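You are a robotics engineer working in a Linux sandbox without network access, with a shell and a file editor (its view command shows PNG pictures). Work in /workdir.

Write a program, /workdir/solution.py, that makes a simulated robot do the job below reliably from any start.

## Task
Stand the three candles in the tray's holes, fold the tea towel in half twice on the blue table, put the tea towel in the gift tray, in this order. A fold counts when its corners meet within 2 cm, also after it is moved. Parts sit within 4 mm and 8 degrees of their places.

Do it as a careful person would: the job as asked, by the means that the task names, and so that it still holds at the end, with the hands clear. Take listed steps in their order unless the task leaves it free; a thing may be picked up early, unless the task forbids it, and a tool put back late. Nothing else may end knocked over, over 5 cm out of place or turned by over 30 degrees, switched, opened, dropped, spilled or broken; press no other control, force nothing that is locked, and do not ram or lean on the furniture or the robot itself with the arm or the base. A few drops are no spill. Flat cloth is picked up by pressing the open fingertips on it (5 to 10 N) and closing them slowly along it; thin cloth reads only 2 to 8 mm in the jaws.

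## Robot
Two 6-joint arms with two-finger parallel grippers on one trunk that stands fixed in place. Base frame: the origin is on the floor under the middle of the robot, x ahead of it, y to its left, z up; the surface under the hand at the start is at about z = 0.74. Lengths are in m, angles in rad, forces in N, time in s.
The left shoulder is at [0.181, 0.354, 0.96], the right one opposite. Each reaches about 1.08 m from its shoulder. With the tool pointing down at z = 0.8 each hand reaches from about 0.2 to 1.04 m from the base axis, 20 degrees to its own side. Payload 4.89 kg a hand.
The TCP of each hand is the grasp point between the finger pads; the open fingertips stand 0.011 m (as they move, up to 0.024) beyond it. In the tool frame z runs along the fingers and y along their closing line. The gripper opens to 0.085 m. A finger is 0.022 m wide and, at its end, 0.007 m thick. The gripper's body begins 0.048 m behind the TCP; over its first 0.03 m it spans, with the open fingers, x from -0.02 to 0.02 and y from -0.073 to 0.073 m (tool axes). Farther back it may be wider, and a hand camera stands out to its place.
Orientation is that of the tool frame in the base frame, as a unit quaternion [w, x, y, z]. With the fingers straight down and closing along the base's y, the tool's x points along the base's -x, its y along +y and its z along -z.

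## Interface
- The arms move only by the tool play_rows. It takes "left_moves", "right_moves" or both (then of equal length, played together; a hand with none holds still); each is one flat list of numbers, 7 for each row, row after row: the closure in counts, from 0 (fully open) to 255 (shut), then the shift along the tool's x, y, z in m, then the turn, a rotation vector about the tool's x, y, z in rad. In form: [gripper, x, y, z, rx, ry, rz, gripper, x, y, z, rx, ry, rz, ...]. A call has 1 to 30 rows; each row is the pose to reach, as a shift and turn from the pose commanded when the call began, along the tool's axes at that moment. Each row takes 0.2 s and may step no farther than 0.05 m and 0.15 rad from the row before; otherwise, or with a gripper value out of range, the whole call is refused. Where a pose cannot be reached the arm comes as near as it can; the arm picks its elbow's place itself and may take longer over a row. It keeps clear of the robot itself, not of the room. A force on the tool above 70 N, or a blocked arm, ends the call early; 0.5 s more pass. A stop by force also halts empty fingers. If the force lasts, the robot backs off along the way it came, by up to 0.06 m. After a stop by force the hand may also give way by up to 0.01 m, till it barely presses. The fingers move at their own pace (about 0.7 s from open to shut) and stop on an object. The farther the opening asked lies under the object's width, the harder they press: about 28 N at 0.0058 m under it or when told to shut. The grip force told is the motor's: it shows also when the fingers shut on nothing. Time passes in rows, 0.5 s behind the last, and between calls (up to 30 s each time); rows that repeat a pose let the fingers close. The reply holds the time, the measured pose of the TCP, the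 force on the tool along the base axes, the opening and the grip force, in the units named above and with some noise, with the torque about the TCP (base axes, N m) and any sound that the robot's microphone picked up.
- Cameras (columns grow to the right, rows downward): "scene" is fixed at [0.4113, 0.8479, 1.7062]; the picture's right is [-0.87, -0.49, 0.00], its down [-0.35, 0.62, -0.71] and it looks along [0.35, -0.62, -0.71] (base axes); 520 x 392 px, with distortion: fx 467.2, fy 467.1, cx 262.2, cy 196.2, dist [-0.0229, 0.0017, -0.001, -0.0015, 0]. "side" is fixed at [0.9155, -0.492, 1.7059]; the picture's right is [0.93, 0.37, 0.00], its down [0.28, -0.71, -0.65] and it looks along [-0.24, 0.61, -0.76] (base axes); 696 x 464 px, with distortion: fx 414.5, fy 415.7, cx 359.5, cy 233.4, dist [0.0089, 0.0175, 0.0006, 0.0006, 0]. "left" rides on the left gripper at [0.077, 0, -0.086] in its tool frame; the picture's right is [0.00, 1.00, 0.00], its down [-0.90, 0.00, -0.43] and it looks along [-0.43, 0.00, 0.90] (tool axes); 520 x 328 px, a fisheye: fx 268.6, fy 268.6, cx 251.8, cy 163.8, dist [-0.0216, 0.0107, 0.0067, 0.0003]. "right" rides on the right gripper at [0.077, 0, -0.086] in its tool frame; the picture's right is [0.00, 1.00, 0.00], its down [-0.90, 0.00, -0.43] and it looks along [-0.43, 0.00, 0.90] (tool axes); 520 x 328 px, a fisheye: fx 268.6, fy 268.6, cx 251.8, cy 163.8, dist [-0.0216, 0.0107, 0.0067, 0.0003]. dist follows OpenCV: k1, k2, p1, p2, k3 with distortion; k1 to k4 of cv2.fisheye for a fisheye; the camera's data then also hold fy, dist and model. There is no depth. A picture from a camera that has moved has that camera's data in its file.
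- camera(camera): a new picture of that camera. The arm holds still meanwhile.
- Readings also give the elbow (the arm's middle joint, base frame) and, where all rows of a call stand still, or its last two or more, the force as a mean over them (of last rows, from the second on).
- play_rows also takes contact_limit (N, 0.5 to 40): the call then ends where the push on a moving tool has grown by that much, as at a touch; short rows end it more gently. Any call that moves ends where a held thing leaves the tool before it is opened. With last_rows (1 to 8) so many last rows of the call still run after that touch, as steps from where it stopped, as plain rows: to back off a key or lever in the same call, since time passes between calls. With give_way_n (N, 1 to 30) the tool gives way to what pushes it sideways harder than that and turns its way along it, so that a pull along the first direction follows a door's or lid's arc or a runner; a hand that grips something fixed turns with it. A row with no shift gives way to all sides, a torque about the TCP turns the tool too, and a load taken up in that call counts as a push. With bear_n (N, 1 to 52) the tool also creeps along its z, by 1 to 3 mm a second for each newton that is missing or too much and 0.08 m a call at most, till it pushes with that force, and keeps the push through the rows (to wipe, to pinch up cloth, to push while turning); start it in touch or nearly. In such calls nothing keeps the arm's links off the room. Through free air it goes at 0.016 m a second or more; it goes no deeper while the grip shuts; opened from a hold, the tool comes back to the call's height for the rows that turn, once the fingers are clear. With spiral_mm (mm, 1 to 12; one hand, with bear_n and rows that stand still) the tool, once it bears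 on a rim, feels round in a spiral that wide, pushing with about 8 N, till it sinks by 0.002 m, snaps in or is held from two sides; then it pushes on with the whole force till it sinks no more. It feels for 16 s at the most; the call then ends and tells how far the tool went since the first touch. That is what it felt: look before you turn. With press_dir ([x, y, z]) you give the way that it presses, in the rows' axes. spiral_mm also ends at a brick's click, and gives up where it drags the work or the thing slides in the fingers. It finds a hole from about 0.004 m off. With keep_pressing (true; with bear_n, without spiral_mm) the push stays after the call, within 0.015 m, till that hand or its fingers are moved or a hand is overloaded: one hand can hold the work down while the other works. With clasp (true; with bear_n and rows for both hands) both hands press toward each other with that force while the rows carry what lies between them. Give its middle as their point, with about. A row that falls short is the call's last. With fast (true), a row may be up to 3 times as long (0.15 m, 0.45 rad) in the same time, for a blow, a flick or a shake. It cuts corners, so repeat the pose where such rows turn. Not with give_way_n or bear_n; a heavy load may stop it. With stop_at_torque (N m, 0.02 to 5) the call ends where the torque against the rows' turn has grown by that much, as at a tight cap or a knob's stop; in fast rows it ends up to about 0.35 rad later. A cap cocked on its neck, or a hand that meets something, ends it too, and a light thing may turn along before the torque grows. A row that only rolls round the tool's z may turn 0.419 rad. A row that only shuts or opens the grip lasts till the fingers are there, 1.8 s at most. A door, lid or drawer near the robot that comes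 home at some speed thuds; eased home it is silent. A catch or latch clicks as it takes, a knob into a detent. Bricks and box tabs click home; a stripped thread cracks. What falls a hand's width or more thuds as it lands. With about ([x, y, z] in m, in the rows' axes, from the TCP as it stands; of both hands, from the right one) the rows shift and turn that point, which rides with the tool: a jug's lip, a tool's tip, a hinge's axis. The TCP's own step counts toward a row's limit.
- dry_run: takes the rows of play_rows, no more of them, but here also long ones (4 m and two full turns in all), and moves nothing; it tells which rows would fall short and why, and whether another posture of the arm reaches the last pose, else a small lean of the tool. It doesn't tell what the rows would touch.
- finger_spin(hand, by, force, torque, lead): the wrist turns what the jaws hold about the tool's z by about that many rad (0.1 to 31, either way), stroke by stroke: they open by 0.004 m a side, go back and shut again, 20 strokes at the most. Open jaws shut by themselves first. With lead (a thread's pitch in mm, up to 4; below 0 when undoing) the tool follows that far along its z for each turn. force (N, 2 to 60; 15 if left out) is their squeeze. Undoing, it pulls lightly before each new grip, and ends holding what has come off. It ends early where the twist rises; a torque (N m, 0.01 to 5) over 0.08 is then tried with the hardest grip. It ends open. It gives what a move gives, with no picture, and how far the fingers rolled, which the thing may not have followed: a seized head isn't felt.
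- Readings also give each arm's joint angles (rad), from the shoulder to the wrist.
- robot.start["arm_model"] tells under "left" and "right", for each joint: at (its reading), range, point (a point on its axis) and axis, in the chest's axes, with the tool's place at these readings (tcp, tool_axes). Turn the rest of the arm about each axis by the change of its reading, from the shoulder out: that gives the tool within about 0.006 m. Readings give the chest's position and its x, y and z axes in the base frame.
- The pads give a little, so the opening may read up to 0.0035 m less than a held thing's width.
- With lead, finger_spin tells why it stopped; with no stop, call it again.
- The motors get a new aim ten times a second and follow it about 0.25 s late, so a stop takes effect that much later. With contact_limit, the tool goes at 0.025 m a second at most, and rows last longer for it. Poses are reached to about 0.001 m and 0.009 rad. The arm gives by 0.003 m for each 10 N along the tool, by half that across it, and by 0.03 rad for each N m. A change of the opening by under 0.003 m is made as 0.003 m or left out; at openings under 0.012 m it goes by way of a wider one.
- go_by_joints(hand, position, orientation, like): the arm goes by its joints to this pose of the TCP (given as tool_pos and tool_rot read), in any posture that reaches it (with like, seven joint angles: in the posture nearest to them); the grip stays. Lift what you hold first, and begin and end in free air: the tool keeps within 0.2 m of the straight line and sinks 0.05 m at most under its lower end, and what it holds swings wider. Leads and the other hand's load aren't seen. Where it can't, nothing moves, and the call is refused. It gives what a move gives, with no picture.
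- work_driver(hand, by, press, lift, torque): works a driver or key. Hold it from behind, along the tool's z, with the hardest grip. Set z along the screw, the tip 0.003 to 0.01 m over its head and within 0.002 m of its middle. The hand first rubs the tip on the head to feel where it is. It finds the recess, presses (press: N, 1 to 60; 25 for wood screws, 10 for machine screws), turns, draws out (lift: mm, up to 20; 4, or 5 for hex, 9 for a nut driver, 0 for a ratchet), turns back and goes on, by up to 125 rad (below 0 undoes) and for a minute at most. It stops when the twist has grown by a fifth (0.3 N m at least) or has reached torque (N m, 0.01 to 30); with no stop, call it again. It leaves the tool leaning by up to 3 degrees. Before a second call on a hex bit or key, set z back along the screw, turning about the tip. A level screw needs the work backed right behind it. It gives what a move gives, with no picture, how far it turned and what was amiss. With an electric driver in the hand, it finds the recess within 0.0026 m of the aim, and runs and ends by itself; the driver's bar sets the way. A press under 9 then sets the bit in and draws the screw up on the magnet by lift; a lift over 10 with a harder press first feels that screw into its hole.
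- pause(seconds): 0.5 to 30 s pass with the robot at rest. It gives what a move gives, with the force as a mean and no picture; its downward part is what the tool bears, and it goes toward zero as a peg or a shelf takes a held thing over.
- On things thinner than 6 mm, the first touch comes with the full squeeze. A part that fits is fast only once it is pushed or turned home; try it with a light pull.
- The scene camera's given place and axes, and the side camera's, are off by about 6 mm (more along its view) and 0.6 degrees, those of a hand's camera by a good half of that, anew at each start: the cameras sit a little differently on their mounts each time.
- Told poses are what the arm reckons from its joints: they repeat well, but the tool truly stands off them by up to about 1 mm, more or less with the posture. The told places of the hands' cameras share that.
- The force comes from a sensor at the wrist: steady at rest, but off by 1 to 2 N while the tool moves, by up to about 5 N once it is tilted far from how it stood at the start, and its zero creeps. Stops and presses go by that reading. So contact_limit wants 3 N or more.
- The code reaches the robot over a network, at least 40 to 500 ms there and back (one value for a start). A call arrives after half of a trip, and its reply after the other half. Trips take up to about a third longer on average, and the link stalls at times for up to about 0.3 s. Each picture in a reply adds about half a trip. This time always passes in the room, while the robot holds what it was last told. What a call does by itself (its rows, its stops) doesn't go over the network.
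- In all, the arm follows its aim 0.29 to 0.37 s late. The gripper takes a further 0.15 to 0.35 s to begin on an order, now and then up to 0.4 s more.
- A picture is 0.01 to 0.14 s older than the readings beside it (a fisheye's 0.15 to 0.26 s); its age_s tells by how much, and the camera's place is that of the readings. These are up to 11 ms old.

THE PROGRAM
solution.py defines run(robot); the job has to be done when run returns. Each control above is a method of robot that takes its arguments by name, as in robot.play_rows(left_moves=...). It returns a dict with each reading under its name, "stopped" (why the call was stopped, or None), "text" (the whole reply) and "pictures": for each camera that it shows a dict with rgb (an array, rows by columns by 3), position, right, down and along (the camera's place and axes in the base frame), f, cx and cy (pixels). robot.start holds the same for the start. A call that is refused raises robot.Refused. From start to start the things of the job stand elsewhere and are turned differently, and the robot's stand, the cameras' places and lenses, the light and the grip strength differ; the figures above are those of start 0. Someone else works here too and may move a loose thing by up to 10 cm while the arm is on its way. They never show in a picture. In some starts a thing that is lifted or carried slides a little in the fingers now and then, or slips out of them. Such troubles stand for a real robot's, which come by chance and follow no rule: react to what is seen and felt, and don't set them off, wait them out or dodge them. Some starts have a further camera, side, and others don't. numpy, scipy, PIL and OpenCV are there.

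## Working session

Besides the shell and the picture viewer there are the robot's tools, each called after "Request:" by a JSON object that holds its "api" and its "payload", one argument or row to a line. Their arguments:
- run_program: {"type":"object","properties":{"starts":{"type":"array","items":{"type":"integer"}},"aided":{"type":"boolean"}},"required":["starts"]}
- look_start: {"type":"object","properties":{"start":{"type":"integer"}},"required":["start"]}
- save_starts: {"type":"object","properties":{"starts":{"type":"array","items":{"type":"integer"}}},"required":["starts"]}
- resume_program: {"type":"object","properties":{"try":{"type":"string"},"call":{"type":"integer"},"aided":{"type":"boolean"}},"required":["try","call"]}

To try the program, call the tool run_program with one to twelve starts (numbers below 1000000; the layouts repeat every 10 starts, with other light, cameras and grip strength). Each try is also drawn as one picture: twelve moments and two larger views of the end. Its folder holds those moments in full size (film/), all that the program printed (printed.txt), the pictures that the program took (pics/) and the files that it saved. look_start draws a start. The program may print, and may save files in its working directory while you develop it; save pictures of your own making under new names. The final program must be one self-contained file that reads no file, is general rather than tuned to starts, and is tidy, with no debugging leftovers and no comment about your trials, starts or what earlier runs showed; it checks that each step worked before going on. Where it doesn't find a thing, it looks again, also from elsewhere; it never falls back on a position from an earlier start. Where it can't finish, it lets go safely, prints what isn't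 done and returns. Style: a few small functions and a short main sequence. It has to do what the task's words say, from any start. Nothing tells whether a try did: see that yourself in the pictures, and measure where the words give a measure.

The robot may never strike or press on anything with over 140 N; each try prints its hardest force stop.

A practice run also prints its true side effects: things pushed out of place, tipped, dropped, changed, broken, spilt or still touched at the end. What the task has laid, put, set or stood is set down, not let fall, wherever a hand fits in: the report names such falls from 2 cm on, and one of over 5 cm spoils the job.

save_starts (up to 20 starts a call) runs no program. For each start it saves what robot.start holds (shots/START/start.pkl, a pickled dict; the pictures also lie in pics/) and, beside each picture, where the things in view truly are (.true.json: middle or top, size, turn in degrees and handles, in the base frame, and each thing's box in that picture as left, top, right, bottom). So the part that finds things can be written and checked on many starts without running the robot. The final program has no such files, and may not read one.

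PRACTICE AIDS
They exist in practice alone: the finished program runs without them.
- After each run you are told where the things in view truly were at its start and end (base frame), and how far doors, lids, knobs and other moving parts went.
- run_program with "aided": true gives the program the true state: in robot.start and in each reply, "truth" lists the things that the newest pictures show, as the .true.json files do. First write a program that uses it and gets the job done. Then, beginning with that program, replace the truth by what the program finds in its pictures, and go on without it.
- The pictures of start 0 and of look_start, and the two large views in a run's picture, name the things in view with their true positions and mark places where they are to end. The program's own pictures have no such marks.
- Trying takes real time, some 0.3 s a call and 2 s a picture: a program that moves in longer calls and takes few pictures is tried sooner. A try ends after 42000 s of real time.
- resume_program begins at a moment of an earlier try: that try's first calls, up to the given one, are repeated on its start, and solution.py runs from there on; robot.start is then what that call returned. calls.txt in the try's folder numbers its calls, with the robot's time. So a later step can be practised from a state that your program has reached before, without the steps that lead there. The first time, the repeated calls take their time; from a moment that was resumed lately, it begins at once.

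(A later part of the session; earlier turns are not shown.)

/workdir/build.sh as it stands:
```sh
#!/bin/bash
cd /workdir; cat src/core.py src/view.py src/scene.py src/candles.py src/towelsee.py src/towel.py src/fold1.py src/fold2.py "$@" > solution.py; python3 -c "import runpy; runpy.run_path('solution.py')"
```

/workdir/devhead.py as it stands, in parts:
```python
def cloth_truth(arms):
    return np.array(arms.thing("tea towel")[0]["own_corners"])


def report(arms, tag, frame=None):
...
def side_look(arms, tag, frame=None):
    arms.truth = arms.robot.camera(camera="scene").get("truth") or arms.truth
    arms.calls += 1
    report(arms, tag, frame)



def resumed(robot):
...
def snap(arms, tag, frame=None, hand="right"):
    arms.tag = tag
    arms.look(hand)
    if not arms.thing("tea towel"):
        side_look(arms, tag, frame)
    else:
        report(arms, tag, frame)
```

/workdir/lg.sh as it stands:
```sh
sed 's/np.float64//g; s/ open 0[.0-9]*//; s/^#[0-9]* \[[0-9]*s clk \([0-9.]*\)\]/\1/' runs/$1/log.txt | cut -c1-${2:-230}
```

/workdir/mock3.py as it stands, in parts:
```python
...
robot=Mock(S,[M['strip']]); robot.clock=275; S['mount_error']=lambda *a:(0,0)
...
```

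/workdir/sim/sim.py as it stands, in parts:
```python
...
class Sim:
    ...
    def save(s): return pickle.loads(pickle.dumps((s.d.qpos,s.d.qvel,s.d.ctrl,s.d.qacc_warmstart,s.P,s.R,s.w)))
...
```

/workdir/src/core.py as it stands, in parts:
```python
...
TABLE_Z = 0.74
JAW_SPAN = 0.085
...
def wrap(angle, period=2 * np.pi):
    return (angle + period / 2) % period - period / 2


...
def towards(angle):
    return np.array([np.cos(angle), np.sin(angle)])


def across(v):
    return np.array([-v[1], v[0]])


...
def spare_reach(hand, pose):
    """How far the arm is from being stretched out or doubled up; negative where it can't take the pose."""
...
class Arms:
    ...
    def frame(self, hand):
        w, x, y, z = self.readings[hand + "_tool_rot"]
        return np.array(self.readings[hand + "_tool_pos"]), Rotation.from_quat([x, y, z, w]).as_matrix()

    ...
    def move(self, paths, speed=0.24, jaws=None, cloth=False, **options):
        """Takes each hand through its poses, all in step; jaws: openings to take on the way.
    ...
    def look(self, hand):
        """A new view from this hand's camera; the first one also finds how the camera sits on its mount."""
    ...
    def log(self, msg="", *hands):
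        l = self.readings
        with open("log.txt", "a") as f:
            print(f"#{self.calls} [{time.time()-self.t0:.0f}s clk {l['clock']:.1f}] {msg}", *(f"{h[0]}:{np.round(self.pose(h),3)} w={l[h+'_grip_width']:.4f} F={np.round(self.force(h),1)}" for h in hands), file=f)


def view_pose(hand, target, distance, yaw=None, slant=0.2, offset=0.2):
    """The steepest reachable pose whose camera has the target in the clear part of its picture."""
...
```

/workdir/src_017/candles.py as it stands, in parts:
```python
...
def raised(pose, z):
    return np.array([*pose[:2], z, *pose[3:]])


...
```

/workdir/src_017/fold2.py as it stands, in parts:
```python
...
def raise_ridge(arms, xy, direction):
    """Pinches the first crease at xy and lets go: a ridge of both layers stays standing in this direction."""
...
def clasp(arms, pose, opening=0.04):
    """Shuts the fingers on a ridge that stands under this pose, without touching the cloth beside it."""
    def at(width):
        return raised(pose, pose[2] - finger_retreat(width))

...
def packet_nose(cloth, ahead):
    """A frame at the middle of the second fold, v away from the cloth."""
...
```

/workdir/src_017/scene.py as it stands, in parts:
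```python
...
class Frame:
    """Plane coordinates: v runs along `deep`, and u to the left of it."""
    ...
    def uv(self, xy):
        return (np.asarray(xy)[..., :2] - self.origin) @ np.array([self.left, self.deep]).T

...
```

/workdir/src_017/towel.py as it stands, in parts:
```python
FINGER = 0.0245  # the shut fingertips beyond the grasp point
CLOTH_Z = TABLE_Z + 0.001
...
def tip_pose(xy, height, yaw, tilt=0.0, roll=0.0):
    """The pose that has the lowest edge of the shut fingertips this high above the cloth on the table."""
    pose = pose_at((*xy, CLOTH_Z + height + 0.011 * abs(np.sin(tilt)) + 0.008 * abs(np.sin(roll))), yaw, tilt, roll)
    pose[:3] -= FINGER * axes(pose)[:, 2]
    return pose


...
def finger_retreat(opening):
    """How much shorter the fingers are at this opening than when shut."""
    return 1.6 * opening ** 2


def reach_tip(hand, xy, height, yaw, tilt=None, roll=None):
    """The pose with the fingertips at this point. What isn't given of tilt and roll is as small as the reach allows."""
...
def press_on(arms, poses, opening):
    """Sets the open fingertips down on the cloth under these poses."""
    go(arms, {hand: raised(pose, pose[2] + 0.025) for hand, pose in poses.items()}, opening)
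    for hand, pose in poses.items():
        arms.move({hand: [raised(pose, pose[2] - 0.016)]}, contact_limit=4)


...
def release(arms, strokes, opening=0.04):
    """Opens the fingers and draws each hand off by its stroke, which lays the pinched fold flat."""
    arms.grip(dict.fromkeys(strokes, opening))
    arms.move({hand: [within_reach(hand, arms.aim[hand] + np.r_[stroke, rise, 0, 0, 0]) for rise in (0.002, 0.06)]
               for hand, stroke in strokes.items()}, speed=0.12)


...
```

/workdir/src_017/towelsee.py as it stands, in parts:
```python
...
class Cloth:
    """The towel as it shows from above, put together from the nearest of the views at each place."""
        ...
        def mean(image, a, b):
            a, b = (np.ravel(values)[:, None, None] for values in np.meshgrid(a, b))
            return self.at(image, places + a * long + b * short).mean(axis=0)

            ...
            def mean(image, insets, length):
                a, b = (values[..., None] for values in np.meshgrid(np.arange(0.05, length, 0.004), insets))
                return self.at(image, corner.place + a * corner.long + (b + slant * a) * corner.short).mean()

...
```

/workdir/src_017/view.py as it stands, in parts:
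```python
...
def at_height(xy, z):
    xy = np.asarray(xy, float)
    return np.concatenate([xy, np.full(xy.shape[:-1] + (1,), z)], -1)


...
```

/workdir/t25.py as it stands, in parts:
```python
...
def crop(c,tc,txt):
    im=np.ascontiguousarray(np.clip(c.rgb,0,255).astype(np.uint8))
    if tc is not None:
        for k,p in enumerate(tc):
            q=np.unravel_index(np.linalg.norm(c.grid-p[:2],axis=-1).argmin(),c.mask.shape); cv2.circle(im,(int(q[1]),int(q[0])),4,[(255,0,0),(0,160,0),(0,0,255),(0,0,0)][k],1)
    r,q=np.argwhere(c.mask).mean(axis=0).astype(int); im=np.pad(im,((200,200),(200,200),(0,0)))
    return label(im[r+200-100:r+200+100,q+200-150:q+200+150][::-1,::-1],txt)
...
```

```bash
cd /workdir; cat src/fold2.py exp_r6.py devhead.py; cat exp_017.py
```

```text
def strip_edge(cloth, crease_side):
    """A frame at the middle of the open edge of the once folded towel, v towards its crease."""
    middle, along, _, _ = bounding_box(cloth.points)
    box = Frame(middle, across(along) * np.sign(across(along) @ crease_side))
    left, right = (box.at(u, -cloth.extent(box.at(u, 0), -box.deep)) for u in (0.2, -0.2))
    edge = Frame((left + right) / 2, across(right - left))
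    left, right = (cloth.extent(edge.at(0, 0.05), sign * edge.left) for sign in (1, -1))
    return Frame(edge.at((left - right) / 2, 0), edge.deep)


def see_strip(arms, scene, lane):
    """The open edge of the towel that was folded once in this lane, and its depth; None if the layers don't match."""
    targets = {hand: at_height(lane.at(0.17 * np.sign(u), -0.09), TABLE_Z) for hand, u in lane.holds.items()}
    arms.tag = "strip"  # dev
    cloth = Cloth(scene, look_at(arms, targets, 0.36, slant=0.15, offset=0.2))
    if cloth.share < 0.4:
        return None
    edge = strip_edge(cloth, lane.deep)
    depths = np.array([depth_at(cloth, edge, u) for u in (-0.21, -0.15, -0.07, 0.07, 0.15, 0.21)])
    length = 2 * cloth.extent(edge.at(0, 0.05), edge.left)
    report(arms, "strip", edge)  # dev
    arms.log(f"STRIP depths {np.round(1000 * depths).astype(int).tolist()} length {length:.3f} corners {[round(float(k.likeness), 2) for k in cloth.corners]}")  # dev
    if np.abs(depths - 0.174).max() > 0.0115 or abs(length - TOWEL_LENGTH) > 0.0075:
        return None
    return edge, depths[2:4].mean()


NOSE = 0.02  # how much of the second fold is between the fingers
PACKET_HANG = TOWEL_LENGTH / 2 - NOSE


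def raise_ridge(arms, xy, direction):
    """Pinches the first crease at xy and lets go: a ridge of both layers stays standing in this direction."""
    pose = crease_grip("right", xy, direction)
    pinch(arms, {"right": pose}, 0.055)
    arms.move({"right": [raised(pose, pose[2] + 0.008)] * 2}, cloth=True)
    arms.grip({"right": 0.04})
    arms.move({"right": [raised(pose, pose[2] + 0.045)]})


def holds_cloth(arms):
    """Whether the right hand has several layers between its fingers."""
    return arms.width("right") > 0.0015


def clasp(arms, pose, opening=0.04):
    """Shuts the fingers on a ridge that stands under this pose, without touching the cloth beside it."""
    def at(width):
        return raised(pose, pose[2] - finger_retreat(width))

    arms.move({"right": [raised(pose, arms.aim["right"][2]), at(opening)]}, jaws={"right": opening})
    arms.play({"right": [(at(share * opening), max(share - 0.3, 0) * opening) for share in (1, 0.65, 0.3, 0, 0)]})
    arms.log(f"clasped {opening}", "right")  # dev


def scoop(arms, nose):
    """One finger holds the folded towel down while the other turns the fold up against it."""
    yaw = near_bearing("right", nose.origin, heading(nose.left), np.pi)
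    outwards = np.sign(across(towards(yaw)) @ nose.deep)
    tilt = reach_tip("right", nose.at(0, -0.012), 0, yaw, roll=-0.06 * outwards)[4]

    def pose(opening):
        slope = np.interp(opening, [0, 0.012, 0.02, 0.04], [0.12, 0.25, 0.25, -0.06])
        tips = tip_pose(nose.at(0, opening / 2 - 0.038), 0.003 + opening * slope / 2 - 0.008 * abs(slope),
                        yaw, tilt, slope * outwards)
        return raised(tips, tips[2] - finger_retreat(opening))

    openings = np.linspace(0.052, 0, 10)
    press_on(arms, {"right": pose(openings[0])}, openings[0])
    offset = np.r_[0, 0, arms.aim["right"][2] - pose(openings[0])[2], 0, 0, 0]
    arms.log(f"down {offset[2]:.4f} reach {spare_reach('right', pose(openings[0])):.3f}", "right")  # dev
    arms.play({"right": [(pose(now) + offset, soon * (soon > 0.012))
                         for now, soon in zip([*openings, 0, 0], [*openings[1:], 0, 0, 0])]})
    arms.log("scooped", "right")  # dev


class Berth(Frame):
    """Where the twice folded towel is laid: its fold is held over the origin at last, the rest trails towards -v.
    floor and rim: the heights above the table of what it lies on and of what it is drawn over."""

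    def __init__(self, origin, deep, floor=0.0, rim=0.0):
        super().__init__(origin, deep)
        self.floor, self.rim, self.holds = floor, rim, {"right": 0}


def table_berth(scene):
    """Just inside the table's near edge, where the right hand works best."""
    ends = scene.table.at(np.arange(-0.5, 0.5, 0.005), PACKET_HANG + 0.027)
    outline = np.array([ends + u * scene.table.left + v * scene.table.deep for u in (-0.095, 0.095) for v in (-0.3, -0.1, 0.03)])
    cost = np.abs(distance_to("right", ends) - 0.65) - 20 * np.minimum(free_margin(scene, outline).min(axis=0), 0)
    return Berth(ends[cost.argmin()], scene.table.deep)


def tray_berth(scene):
    return Berth(scene.tray.at(0, -0.083), scene.tray.deep, TRAY_FLOOR - TABLE_Z, TRAY_RIM - TABLE_Z)


def berth_front(scene, berth):
    """How far back the packet hangs clear of the table's near edge."""
    return min(-0.3, (-0.06 - scene.table.uv(berth.origin)[1]) / (berth.deep @ scene.table.deep))


def hang_packet(arms, scene, berth, yaw):
    """Lifts the towel by its second fold and brings it in front of the berth."""
    lift(arms, {"right": berth.at(0, berth_front(scene, berth))}, PACKET_HANG + 0.04 + berth.rim, {"right": yaw}, arms.aim["right"][4])


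def lay_packet(arms, scene, berth, sweep=0.03, speed=0.15):
    """Draws the hanging towel over the near edge into the berth, which smooths it, and lets go."""
    sweep = max(sweep, berth.rim + sweep - 0.012)
    way = [(berth_front(scene, berth), sweep), (-0.2, sweep), (-0.04, berth.floor + 0.035), (0, berth.floor + 0.012)]
    lay(arms, berth, way, {"right": arms.aim["right"][3]}, arms.aim["right"][4], speed)
    arms.laid = arms.aim["right"]  # dev
    release(arms, {"right": 0.004 * berth.deep}, 0.03)


def fold_across(arms, scene, edge, depth, hover=0.008, **variant):
    """Lifts the strip by a ridge across its middle and lays it down doubled."""
    raise_ridge(arms, edge.at(0, depth - 0.018), edge.deep)
    snap(arms, "ridge", edge)  # dev
    clasp(arms, reach_tip("right", edge.at(0, depth / 2 + 0.003), hover, arms.aim["right"][3], roll=0))
    snap(arms, "clasp", edge)  # dev
    if holds_cloth(arms):
        berth = table_berth(scene)
        hang_packet(arms, scene, berth, turned(arms.aim["right"][3] + 0.5, berth.left))
        lay_packet(arms, scene, berth, **variant)


def packet_nose(cloth, ahead):
    """A frame at the middle of the second fold, v away from the cloth."""
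    middle, along, _, _ = bounding_box(cloth.points)
    box = Frame(middle, along * np.sign(along @ ahead))
    left, right = (box.at(u, cloth.extent(box.at(u, 0), box.deep)) for u in (0.05, -0.05))
    front = Frame((left + right) / 2, across(right - left))
    left, right = (cloth.extent(front.at(0, -0.04), sign * front.left) for sign in (1, -1))
    return Frame(front.at((left - right) / 2, 0), front.deep)


def see_packet(arms, scene, berth):
    """The nose of the twice folded towel in this berth and how far its corners may be apart; or None."""
    arms.tag = "tray" if berth.rim else "packet"  # dev
    cloth = Cloth(scene, look_at(arms, {"right": at_height(berth.at(0, -0.115), TABLE_Z)}, 0.36, berth.yaw, 0.0, 0.2))
    if not 0.2 < cloth.share < 0.34:
        report(arms, f"no packet {cloth.share:.2f}")  # dev
        return None
    nose = packet_nose(cloth, berth.deep)
    lengths = [0.03 + cloth.extent(nose.at(u, -0.03), -nose.deep) for u in (-0.06, 0, 0.06)]
    widths = [sum(cloth.extent(nose.at(0, v), sign * nose.left) for sign in (1, -1)) for v in (-0.03, -0.12, -0.21)]
    arms.log(f"PACKET lengths {np.round(1000 * np.array(lengths)).astype(int).tolist()} widths {np.round(1000 * np.array(widths)).astype(int).tolist()}")  # dev
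    report(arms, arms.tag, nose)  # dev
    return nose, 2 * np.hypot(max(max(lengths) - 0.252, 0), max(widths[-1] - 0.177, 0))


def leaning(frame, v, height, yaw, lean):
    """Shut fingertips here that point along the frame's v by lean; less far back where the arm's reach ends."""
    sign = np.sign(across(towards(yaw)) @ frame.deep)
    poses = [tip_pose(frame.at(0, v), height, yaw, 0, sign * more) for more in np.arange(lean, 0.91, 0.05)]
    return next((pose for pose in poses if spare_reach("right", pose) > 0.01), poses[0])


def follow(arms, frame, way, yaw, speed=0.2, **more):
    arms.move({"right": [leaning(frame, v, height, yaw, lean) for v, height, lean in way], **more}, speed, cloth=True)


def top_view(arms, scene, frame, v, tag):
    arms.move({"right": [raised(arms.aim["right"], max(arms.aim["right"][2], 0.86)), view_pose("right", at_height(frame.at(0, v), TABLE_Z), 0.36, frame.yaw, 0, 0.2)]}, jaws={"right": JAW_SPAN})
    arms.tag = tag
    cloth = Cloth(scene, [arms.look("right")])
    report(arms, tag, frame)
    return cloth


def run(robot):
    arms, scene, p = resumed(robot)
    edge, depth = Frame(*p["edge"]), 0.174
    raise_ridge(arms, edge.at(0, depth - 0.018), edge.deep)
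    clasp(arms, reach_tip("right", edge.at(0, depth / 2 + 0.003), 0.006, arms.aim["right"][3], roll=0))
    brink, tray, yaw = Frame((0.59, -0.12), (1, 0)), scene.tray, -np.pi / 2
    watch = view_pose("left", at_height(brink.at(0, -0.03), TABLE_Z + 0.12), 0.42, brink.yaw - np.pi / 2, 1.15, 0.15)

    def lay_on_table(end):
        follow(arms, brink, [(0.05, 0.28, -0.6), (-0.06, 0.29, -1.1), (-0.06, 0.028, -1.1), (0.1, 0.028, -1.1), (end - 0.05, 0.028, -0.55), (end, 0.008, -0.3)], yaw)
        side_look(arms, "laid", brink)
        release(arms, {"right": 0.004 * brink.deep}, 0.03)
        return packet_nose(top_view(arms, scene, brink, 0.1, "packet"), brink.deep)

    def take(far, u):
        grip = Frame(far.at(u, -brink.uv(far.at(u, 0))[1] / (far.deep @ brink.deep)), far.deep)
        arms.log(f"overhang {0.249 - np.linalg.norm(grip.origin - far.at(u, 0)):.3f} skew {far.yaw:.2f}")
        follow(arms, grip, [(-0.06, 0.1, 0.4), (-0.07, -0.001, 0.9), (-0.004, -0.001, 0.9)], yaw + far.yaw, left=[watch])
        arms.grip({"right": 0}, 5)
        arms.log("regripped", "right")
        follow(arms, grip, [(0.0, 0.08, 0.9), (0.04, 0.28, 0.5), (-0.03, 0.3, -1.1)], yaw)
        snap(arms, "hang", brink, "left")

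    def lay_in_tray(tag, u=0, hang=-1.1):
        berth = Frame(tray.at(u, 0), tray.deep)
        follow(arms, berth, [(-0.3, 0.32, -0.7), (-0.43, 0.32, hang), (-0.43, 0.062, hang), (-0.3, 0.062, hang), (-0.2, 0.04, hang * 0.6), (-0.083, 0.015, 0)], yaw)
        side_look(arms, tag, tray)

    arms.move({"right": [raised(arms.aim["right"], 0.86), leaning(brink, 0.08, 0.22, -0.8, 0)]}, cloth=True)
    nose = lay_on_table(0.255)
    middle = nose.at(0, -0.124)
    press_on(arms, {"right": raised(tip_pose(middle, 0.004, nose.yaw + np.pi / 2), CLOTH_Z + 0.004 + FINGER - finger_retreat(0.08))}, 0.08)
    arms.log("pressed", "right")
    here = arms.aim["right"]
    arms.move({"right": [np.r_[here[:3], yaw, 0, 0], np.r_[brink.at(0, 0.094), here[2], yaw, 0, 0]]}, 0.1)
    arms.log("turned", "right")
    take(packet_nose(top_view(arms, scene, brink, 0.1, "packet"), brink.deep), 0)
    lay_in_tray("N tray 0")
    follow(arms, tray, [(-0.12, 0.12, -0.2)], yaw)
    lay_in_tray("N tray 1")
    follow(arms, tray, [(-0.12, 0.12, -0.2), (-0.25, 0.32, -0.6)], yaw)
    nose = lay_on_table(0.192)
    u = 0.02 * np.sign(nose.uv(cloth_truth(arms))[:, 0].mean())
    take(nose, u)
    lay_in_tray("E tray 0", u)
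    follow(arms, tray, [(-0.12, 0.12, -0.2)], yaw)
    lay_in_tray("E tray 1", u)
    release(arms, {"right": 0.004 * tray.deep}, 0.025)
    top_view(arms, scene, tray, -0.19, "tray")


def cloth_truth(arms):
    return np.array(arms.thing("tea towel")[0]["own_corners"])


def report(arms, tag, frame=None):
    if not arms.thing("tea towel"):
        return None
    t = arms.thing("tea towel")[0]
    c = np.array(t["own_corners"])
    apart = np.linalg.norm(c[:, None] - c, axis=-1)
    if frame is not None:
        c[:, :2] = frame.uv(c); c[:, 2] -= CLOTH_Z
    arms.log(f"== {tag}: {np.round(c * 1000).astype(int).tolist()} open {t['lies_open']} top {t['top_z']} pairs {np.sort(np.round(1000 * apart[np.triu_indices(4, 1)]).astype(int)).tolist()}")
    return np.array(t["own_corners"])


def see(arms, scene, tag, frame=None):
    arms.tag = tag
    cloth = see_towel(arms, scene)
    if not arms.thing("tea towel"):
        side_look(arms, "x")
    cloth.true = report(arms, tag, frame)
    return cloth


def side_look(arms, tag, frame=None):
    arms.truth = arms.robot.camera(camera="scene").get("truth") or arms.truth
    arms.calls += 1
    report(arms, tag, frame)



def resumed(robot):
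    robot.start = {**robot.pause(seconds=0.5), "pictures": {}}
    arms = Arms(robot)
    here = arms.pose("right")
    key = min(SCENES, key=lambda k: np.linalg.norm(np.array(SCENES[k]["right"]) - here[:3]) + abs(SCENES[k]["clock"] - arms.readings["clock"]))
    p = SCENES[key]
    table = Frame(*p["table"][:2]); table.length, table.depth = p["table"][2:]
    scene = Scene(table, Frame(*p["tray"]))
    scene.fixtures = spatial.KDTree(np.array(p["back"] + [(9, 9)]))
    arms.rest = {hand: rest_pose(hand, bearing(hand, table.at(SIDE[hand] * table.length / 2, 0))) for hand in HANDS}
    back = np.array(p["back"])
    pickle.dump(dict(table=vars(scene.table), tray=vars(scene.tray), back=back), open("scene.pkl", "wb"))
    arms.log(f"resumed {key}")
    return arms, scene, p



def snap(arms, tag, frame=None, hand="right"):
    arms.tag = tag
    arms.look(hand)
    if not arms.thing("tea towel"):
        side_look(arms, tag, frame)
    else:
        report(arms, tag, frame)


def fold_once(arms, scene, cap=620):
    last, attempt = [], 0
    for n in range(24):
        if arms.readings["clock"] > cap:
            return None
        with contextlib.suppress(Stuck):
            arms.tag = f"s{n}"
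            cloth = see_towel(arms, scene, attempt)
            if not arms.thing("tea towel"):
                side_look(arms, "x")
            cloth.true = report(arms, f"s{n}")
            edge = flat_edge(cloth)
            arms.log(f"share {cloth.share:.2f} corners {[round(float(k.likeness), 2) for k in cloth.corners]} {'FLAT' if edge else ''}")
            arms.tag = "flat"
            if edge and (lane := fold_lengthwise(arms, scene, cloth, edge)):
                if strip := see_strip(arms, scene, lane):
                    return strip
                last = []
            elif cloth.share < 0.05 or not (last := open_out(arms, scene, cloth, last)):
                attempt += 1
    return None


def run(robot):
    arms = Arms(robot)
    rng = np.random.default_rng(int(abs(robot.start["pictures"]["scene"]["position"][0]) * 1e4))

    def variant():
        v = dict(sweep=float(rng.choice([0.025, 0.04])), speed=float(rng.choice([0.08, 0.2])))
        arms.log(f"!VARIANT {v}")
        return v

    scene = find_scene(arms)
    arms.log(f"CANDLES {place_candles(arms, scene)}")
    strip = fold_once(arms, scene)
    if not strip:
        return
    hover = float(rng.choice([0.005, 0.008]))
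    arms.log(f"!HOVER {hover}")
    fold_across(arms, scene, *strip, hover, **variant())
    berth = table_berth(scene)
    for n in range(9):
        if n == 4 or (n < 4 and arms.readings["clock"] > 680):
            break
        if not (packet := see_packet(arms, scene, berth)):
            return
        scoop(arms, packet[0])
        snap(arms, "scooped", packet[0])
        if holds_cloth(arms):
            hang_packet(arms, scene, berth, arms.aim["right"][3] + wrap(berth.yaw - packet[0].yaw))
            lay_packet(arms, scene, berth, **variant())
    arms.tag = "holes"
    sight_holes(arms, scene)
    for n in range(2):
        if not (packet := see_packet(arms, scene, berth)):
            return
        scoop(arms, packet[0])
        snap(arms, "scooped", packet[0])
        if holds_cloth(arms):
            break
    berth = tray_berth(scene)
    hang_packet(arms, scene, berth, arms.aim["right"][3] + wrap(berth.yaw - packet[0].yaw))
    arms.tag = "hung"
    view = arms.look("right")
    arms.log(f"in place {tray_in_place(view, scene.tray)} {view.dev}")
    lay_packet(arms, scene, berth, **variant())
    see_packet(arms, scene, berth)
    for n in range(3):
        if arms.readings["clock"] > 760:
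            break
        go(arms, {"right": raised(arms.laid, arms.laid[2] + 0.06)}, 0.04)
        clasp(arms, raised(arms.laid, arms.laid[2] - 0.002), 0.04)
        if holds_cloth(arms):
            hang_packet(arms, scene, berth, arms.laid[3])
            lay_packet(arms, scene, berth, **variant())
        see_packet(arms, scene, berth)
    if arms.readings["clock"] < 780:
        fold_once(arms, scene, arms.readings["clock"] + 45)
```

```bash
cd /workdir; sh lg.sh 022 | cut -c1-260; ls runs; ls runs/022_start76/pics runs/022_start76/film
```

```text
002_start1
003_start8
004_start8
005_start8
006_start0
006_start1
006_start11
006_start14
006_start2
006_start3
006_start4
006_start5
006_start6
006_start7
006_start8
006_start9
007_start20
007_start21
007_start22
007_start23
007_start24
007_start25
007_start26
007_start27
007_start28
007_start29
008_start30
008_start31
008_start32
008_start33
008_start34
008_start35
008_start36
008_start37
008_start38
008_start39
009_start40
009_start41
009_start42
009_start43
009_start44
009_start45
009_start46
009_start47
009_start48
009_start49
010_start50
010_start51
010_start52
010_start53
010_start54
010_start55
010_start56
010_start57
010_start58
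010_start59
010_start60
010_start62
011_start61
011_start63
011_start64
011_start65
011_start66
011_start67
011_start68
011_start69
011_start70
011_start71
011_start72
011_start73
012_start1
013_start74
013_start75
013_start76
013_start77
013_start78
013_start79
013_start80
013_start81
013_start82
013_start83
013_start90
013_start91
014_start79
015_start76
016_start76
017_start100
017_start101
017_start102
017_start103
017_start104
017_start105
017_start106
017_start107
017_start108
017_start109
017_start110
017_start111
018_start76
019_start76
020_start76
021_start76
022_start76
runs/022_start76/film:
00_274s.png
01_288s.png
02_302s.png
03_321s.png
04_341s.png
05_350s.png
06_360s.png
07_370s.png
08_392s.png
09_401s.png
10_411s.png
11_419s.png

runs/022_start76/pics:
155_right.json
155_right.png
169_scene.json
169_scene.png
173_right.json
173_right.png
179_right.json
179_right.png
184_left.json
184_left.png
187_scene.json
187_scene.png
191_scene.json
191_scene.png
194_scene.json
194_scene.png
198_right.json
198_right.png
203_left.json
203_left.png
206_scene.json
206_scene.png
210_scene.json
210_scene.png
214_right.json
214_right.pngsed: can't read runs/022/log.txt: No such file or directory
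```

```bash
cd /workdir; cat lg.sh; cut -c1-300 runs/022_start76/log.txt; cat runs/022_start76/calls.txt | tail -75 | cut -c1-200
```

```text
sed 's/np.float64//g; s/ open 0[.0-9]*//; s/^#[0-9]* \[[0-9]*s clk \([0-9.]*\)\]/\1/' runs/$1/log.txt | cut -c1-${2:-230}
#0 [0s clk 275.6] resumed 013_start76:122
#4 [77s clk 285.5] pinched 0.055 r:[ 0.77  -0.012  0.766 -0.006  0.004  0.002] w=0.0036 F=[ 0.2 -0.4  9. ]
#9 [134s clk 293.3] clasped 0.04 r:[ 0.703 -0.011  0.772 -0.006 -0.002 -0.   ] w=0.0036 F=[ 0.6 -0.5 -0.5]
#12 [250s clk 302.0] == laid: [[84, 34, 0], [81, 36, 7], [80, 27, 6], [81, 31, 1]] open 0.25 top 0.769 pairs [4, 6, 8, 8, 9, 10]
#16 [293s clk 309.1] == packet: [[84, 35, 0], [81, 36, 7], [80, 27, 6], [81, 31, 1]] open 0.26 top 0.756 pairs [5, 6, 8, 8, 9, 11]
#18 [313s clk 315.6] pressed r:[ 0.744 -0.126  0.756  1.574  0.     0.   ] w=0.0804 F=[ 0.2 -0.4  1.5]
#19 [371s clk 321.4] turned r:[ 0.684 -0.12   0.757 -1.574  0.     0.   ] w=0.0804 F=[ 2.  -0.5  2. ]
#21 [385s clk 325.0] == packet: [[-83, 221, 0], [-81, 218, 7], [-79, 228, 6], [-79, 224, 1]] open 0.26 top 0.754 pairs [5, 6, 8, 9, 10, 10]
#21 [385s clk 325.0] overhang 0.030 skew 0.08
#23 [438s clk 334.6] regripped r:[ 0.566 -0.134  0.762 -1.498 -0.009  0.905] w=0.0041 F=[-1.6 -0.7  0.9]
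#25 [536s clk 340.5] == hang: [[-56, -78, 88], [-70, -50, 84], [-67, -49, 74], [-63, -60, 78]] open 0.08 top 1.054 pairs [10, 12, 14, 22, 32, 34]
#28 [670s clk 349.4] == N tray 0: [[-72, -189, 28], [-80, -296, 5], [-85, -301, 6], [-36, -257, 25]] open 0.23 top 0.781 pairs [7, 62, 69, 77, 110, 115]
#32 [836s clk 359.5] == N tray 1: [[-103, -280, 7], [-18, -283, 5], [-24, -291, 5], [-55, -247, 6]] open 0.21 top 0.781 pairs [10, 52, 54, 58, 80, 85]
#35 [963s clk 369.9] == laid: [[-106, -6, 0], [3, -20, 0], [-3, -25, 0], [-10, -18, -1]] open 0.21 top 0.775 pairs [8, 10, 13, 97, 105, 110]
#39 [1028s clk 377.8] == packet: [[-106, -2, 0], [3, -17, 0], [-4, -23, 1], [-11, -16, 0]] open 0.22 top 0.777 pairs [9, 10, 14, 96, 104, 110]
#39 [1028s clk 377.8] overhang 0.036 skew -0.10
#41 [1067s clk 387.0] regripped r:[ 0.567 -0.109  0.764 -1.669  0.001  0.904] w=0.0056 F=[-2.2 -0.6  0.8]
#43 [1134s clk 391.8] == hang: [[-12, 13, 224], [3, -22, 310], [-3, -16, 312], [-82, -1, 255]] open 0.07 top 1.064 pairs [9, 78, 93, 94, 99, 103]
#46 [1280s clk 400.8] == E tray 0: [[-20, -104, 5], [-30, -83, 24], [-37, -82, 28], [-111, -124, 21]] open 0.21 top 0.79 pairs [8, 30, 36, 85, 91, 95]
#50 [1446s clk 410.4] == E tray 1: [[-22, -108, 5], [-30, -84, 22], [-38, -82, 26], [-78, -126, 9]] open 0.21 top 0.792 pairs [9, 30, 37, 59, 62, 65]
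#54 [1511s clk 418.1] == tray: [[-23, -109, 5], [-23, -69, 19], [-32, -62, 16], [-79, -122, 9]] open 0.23 top 0.778 pairs [12, 42, 49, 58, 77, 78]
103 240.9 s camera
104 244.4 s play_rows
105 246.8 s play_rows
106 249.1 s play_rows
107 250.2 s play_rows
108 253.8 s play_rows
109 254.0 s camera
110 257.4 s play_rows
111 259.5 s play_rows
112 259.8 s camera
113 263.8 s play_rows
114 264.0 s camera
115 265.7 s play_rows
116 267.4 s play_rows
117 270.9 s play_rows
118 271.2 s camera
119 271.5 s camera
120 273.7 s play_rows
121 273.9 s camera
122 274.2 s camera
123 275.6 s pause
124 278.6 s play_rows
125 281.0 s play_rows
126 282.0 s play_rows
127 285.5 s play_rows
128 286.7 s play_rows
129 288.4 s play_rows
130 289.4 s play_rows
131 290.8 s play_rows
132 293.3 s play_rows
133 295.7 s play_rows
134 302.0 s play_rows
135 302.2 s camera
136 304.0 s play_rows
137 305.6 s play_rows
138 309.1 s play_rows
139 309.3 s camera
140 313.2 s play_rows
141 315.6 s play_rows
142 321.4 s play_rows
143 325.0 s play_rows
144 325.3 s camera
145 330.4 s play_rows
146 334.6 s play_rows
147 340.5 s play_rows
148 340.8 s camera
149 348.0 s play_rows
150 349.4 s play_rows
151 349.6 s camera
152 351.4 s play_rows
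153 358.2 s play_rows
154 359.5 s play_rows
155 359.7 s camera
156 363.4 s play_rows
157 369.9 s play_rows
158 370.1 s camera
159 372.7 s play_rows
160 374.4 s play_rows
161 377.8 s play_rows
162 378.1 s camera
163 382.7 s play_rows
164 387.0 s play_rows
165 391.8 s play_rows
166 392.0 s camera
167 399.0 s play_rows
168 400.8 s play_rows
169 401.0 s camera
170 402.6 s play_rows
171 409.4 s play_rows
172 410.4 s play_rows
173 410.7 s camera
174 413.2 s play_rows
175 414.8 s play_rows
176 418.1 s play_rows
177 418.3 s camera
```

```bash
cd /workdir; python3 - <<'E'
from PIL import Image
ims=[]
for n in ['169','187','191','206','210']:
    im=Image.open(f'runs/022_start76/pics/{n}_scene.png').convert('RGB')
    ims.append(im.crop((130,170,400,392)).resize((675,555),Image.LANCZOS))
W=Image.new('RGB',(675*3,555*2))
for i,im in enumerate(ims): W.paste(im,((i%3)*675,(i//3)*555))
W.save('pics/m.png')
E
```

```text
(no output)
```

View /workdir/pics/m.png

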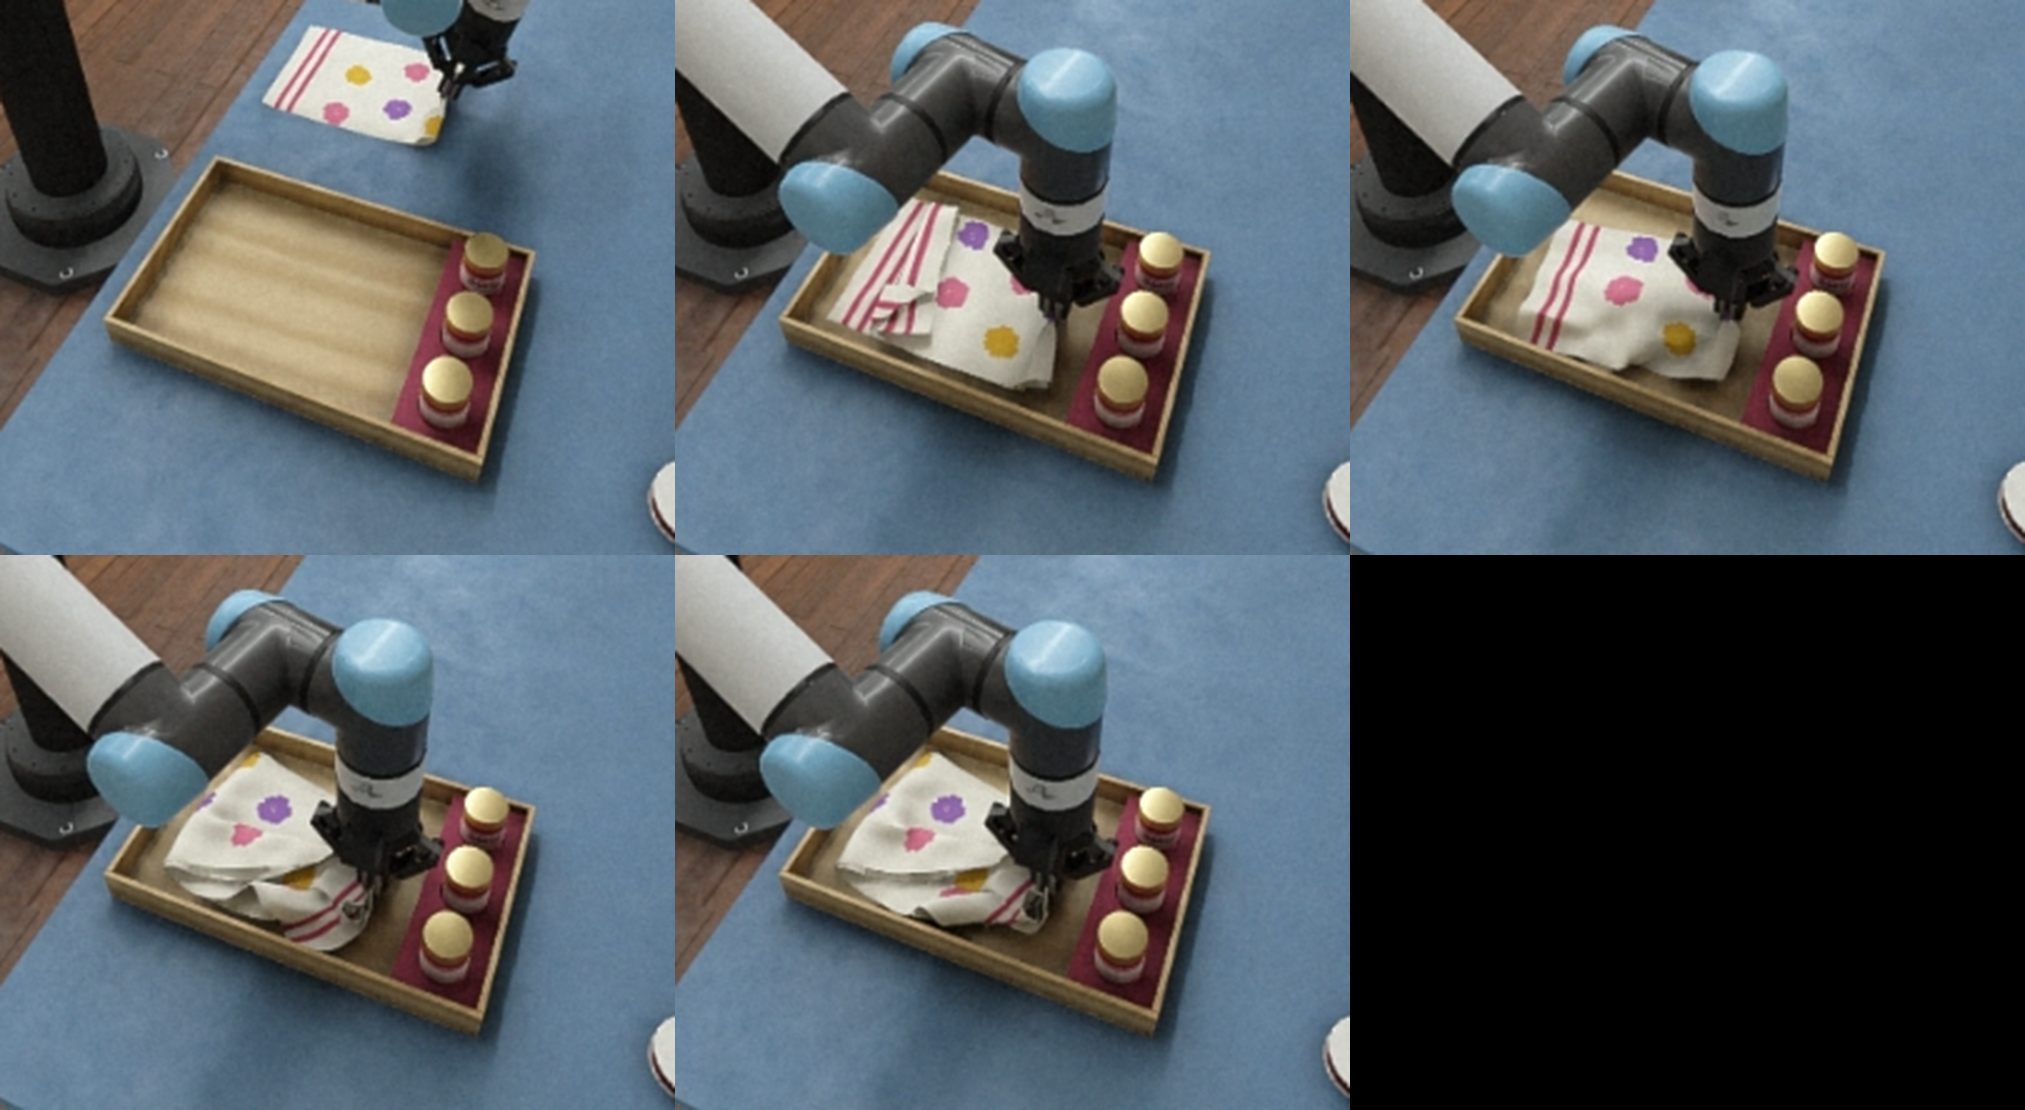

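```bash
cd /workdir
cat > exp_r7.py <<'E'


def leaning(frame, v, height, yaw, lean):
    """Shut fingertips here that point along the frame's v by lean; less far back where the arm's reach ends."""
    sign = np.sign(across(towards(yaw)) @ frame.deep)
    poses = [tip_pose(frame.at(0, v), height, yaw, 0, sign * more) for more in np.arange(lean, 0.91, 0.05)]
    return next((pose for pose in poses if spare_reach("right", pose) > 0.01), poses[0])


def follow(arms, frame, way, yaw, speed=0.2, **more):
    arms.move({"right": [leaning(frame, v, height, yaw, lean) for v, height, lean in way], **more}, speed, cloth=True)


def top_view(arms, scene, frame, v, tag):
    arms.move({"right": [raised(arms.aim["right"], max(arms.aim["right"][2], 0.86)), view_pose("right", at_height(frame.at(0, v), TABLE_Z), 0.36, frame.yaw, 0, 0.2)]}, jaws={"right": JAW_SPAN})
    arms.tag = tag
    cloth = Cloth(scene, [arms.look("right")])
    report(arms, tag, frame)
    return cloth


def run(robot):
    arms, scene, p = resumed(robot)
    edge, depth = Frame(*p["edge"]), 0.174
    raise_ridge(arms, edge.at(0, depth - 0.018), edge.deep)
    clasp(arms, reach_tip("right", edge.at(0, depth / 2 + 0.003), 0.006, arms.aim["right"][3], roll=0))
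    brink, tray, yaw = Frame((0.59, -0.12), (1, 0)), scene.tray, -np.pi / 2
    watch = view_pose("left", at_height(brink.at(0, 0.03), TABLE_Z + 0.14), 0.42, brink.yaw - np.pi / 2, 1.15, 0.15)

    def slide_and_take(cloth, offset):
        tail = packet_nose(cloth, -brink.deep)
        side = np.sign(-tail.uv(cloth_truth(arms))[:, 0].mean())
        press_on(arms, {"right": raised(tip_pose(tail.at(0, -0.135), 0.004, wrap(tail.yaw + np.pi / 2)), CLOTH_Z + 0.004 + FINGER - finger_retreat(0.08))}, 0.08)
        here = arms.aim["right"]
        end = np.r_[brink.at(0, 0.135 - 0.032), here[2], yaw, 0, 0]
        arms.move({"right": [end, end]}, 0.1)
        arms.move({"right": [raised(end, end[2] + 0.07)]})
        side_look(arms, "slid", brink)
        grip = Frame(brink.at(side * offset, 0), brink.deep)
        follow(arms, grip, [(-0.06, 0.1, 0.4), (-0.07, -0.001, 0.9), (-0.004, -0.001, 0.9)], yaw, left=[watch])
        arms.grip({"right": 0}, 5)
        arms.log(f"regripped {offset}", "right")
        follow(arms, grip, [(0.0, 0.03, 0.9), (0.12, 0.2, 0.9), (0.14, 0.31, 0.9)], yaw, 0.15)
        snap(arms, "hang", brink, "left")
        return side * offset

    def lay_down(frame, u, tag):
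        berth = Frame(frame.at(u, 0), frame.deep)
        follow(arms, berth, [(-0.11, 0.31, 0.9), (-0.055, 0.25, 0.9)], yaw, 0.15)
        side_look(arms, "over", frame)
        follow(arms, berth, [(-0.10, 0.215, 0.9), (-0.16, 0.165, 0.9), (-0.27, 0.06, 0.75), (-0.297, 0.022, 0.5)], yaw, 0.15)
        side_look(arms, tag, frame)
        return berth

    def let_off(berth):
        arms.grip({"right": 0.025})
        follow(arms, berth, [(-0.325, 0.065, 0.5), (-0.33, 0.1, 0.4)], yaw, 0.1)

    arms.move({"right": [raised(arms.aim["right"], 0.86), leaning(brink, 0.08, 0.22, -0.8, 0)]}, cloth=True)
    follow(arms, brink, [(0.05, 0.28, -0.6), (-0.06, 0.29, -1.1), (-0.06, 0.028, -1.1), (0.1, 0.028, -1.1), (0.205, 0.028, -0.55), (0.255, 0.008, -0.3)], yaw)
    release(arms, {"right": 0.004 * brink.deep}, 0.03)
    mimic = Frame(brink.at(0, 0.36), brink.deep)
    for offset in (0, 0.03):
        u = slide_and_take(top_view(arms, scene, brink, 0.1, "packet"), offset)
        berth = lay_down(tray, u, f"tray {offset}")
        follow(arms, berth, [(-0.27, 0.06, 0.75), (-0.15, 0.2, 0.9), (-0.14, 0.31, 0.9)], yaw, 0.15)
        let_off(lay_down(mimic, u, f"table {offset}"))
    u = slide_and_take(top_view(arms, scene, brink, 0.1, "packet"), 0.015)
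    let_off(lay_down(tray, u, "tray last"))
    top_view(arms, scene, tray, -0.19, "tray")
E
./build.sh scenes.py devhead.py exp_r7.py; cat mock3.py; python3 mock3.py 013_start76 2>&1 | tail -40 | cut -c1-200
```

```text
"""Kinematic check of a resume experiment with a made-up packet frame."""
from mock import *
os.chdir('/workdir'); S={}; exec(open('solution.py').read(),S); d=sys.argv[1]
M={t:(c,tc) for t,c,tc,sc in D['maps'](d)}; os.makedirs('/tmp/mock',exist_ok=True); os.chdir('/tmp/mock')
for f in os.listdir('.'): os.remove(f)
robot=Mock(S,[M['strip']]); robot.clock=275; S['mount_error']=lambda *a:(0,0)
S['packet_nose']=lambda c,a:S['Frame']((0.81,-0.12),(1,0.03))
S['run'](robot); print('clock',round(robot.clock),'gap',round(float(robot.gap),2),'bad',robot.bad)
clock 428 gap 0.27 bad 0
```

Request:
{"api": "resume_program", "payload": {
  "try": "013_start76",
  "call": 122,
  "aided": true
}}

```text
start 76: the program ran to its end; ended at 457 s after 77 calls; force stops 0; side effects: none; picture: runs/023_start76/film.png
truly, at the start (base frame, m): amber candle middle [0.86, 0.249, 0.775], turned -47.0 degrees; amber candle middle [0.982, 0.296, 0.775], turned 72.0 degrees; amber candle middle [0.778, 0.225, 0.775], turned -70.0 degrees; tea towel middle [0.774, -0.097, 0.763], its own corners [[0.892, -0.006, 0.741], [0.829, -0.137, 0.741], [0.655, -0.161, 0.741], [0.755, -0.02, 0.774]], 24% lying open; blue table top [0.93, -0.13, 0.74], turned -90.0 degrees; gift tray top [0.775, -0.465, 0.745], turned -90.0 degrees
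truly, at the end (base frame, m): amber candle middle [0.949, -0.465, 0.78], turned -99.0 degrees; amber candle middle [0.947, -0.391, 0.78], turned 22.0 degrees; amber candle middle [0.948, -0.538, 0.78], turned -119.0 degrees; tea towel middle [0.74, -0.46, 0.751], its own corners [[0.629, -0.47, 0.746], [0.626, -0.374, 0.749], [0.621, -0.378, 0.746], [0.657, -0.401, 0.746]], 24% lying open; blue table top [0.93, -0.13, 0.74], turned -90.0 degrees; gift tray top [0.763, -0.465, 0.745], turned -90.0 degrees; gift tray middle [0.803, -0.465, 0.76], turned -90.0 degrees; ribbon spool middle [1.182, -0.538, 0.75], turned -95.0 degrees
```

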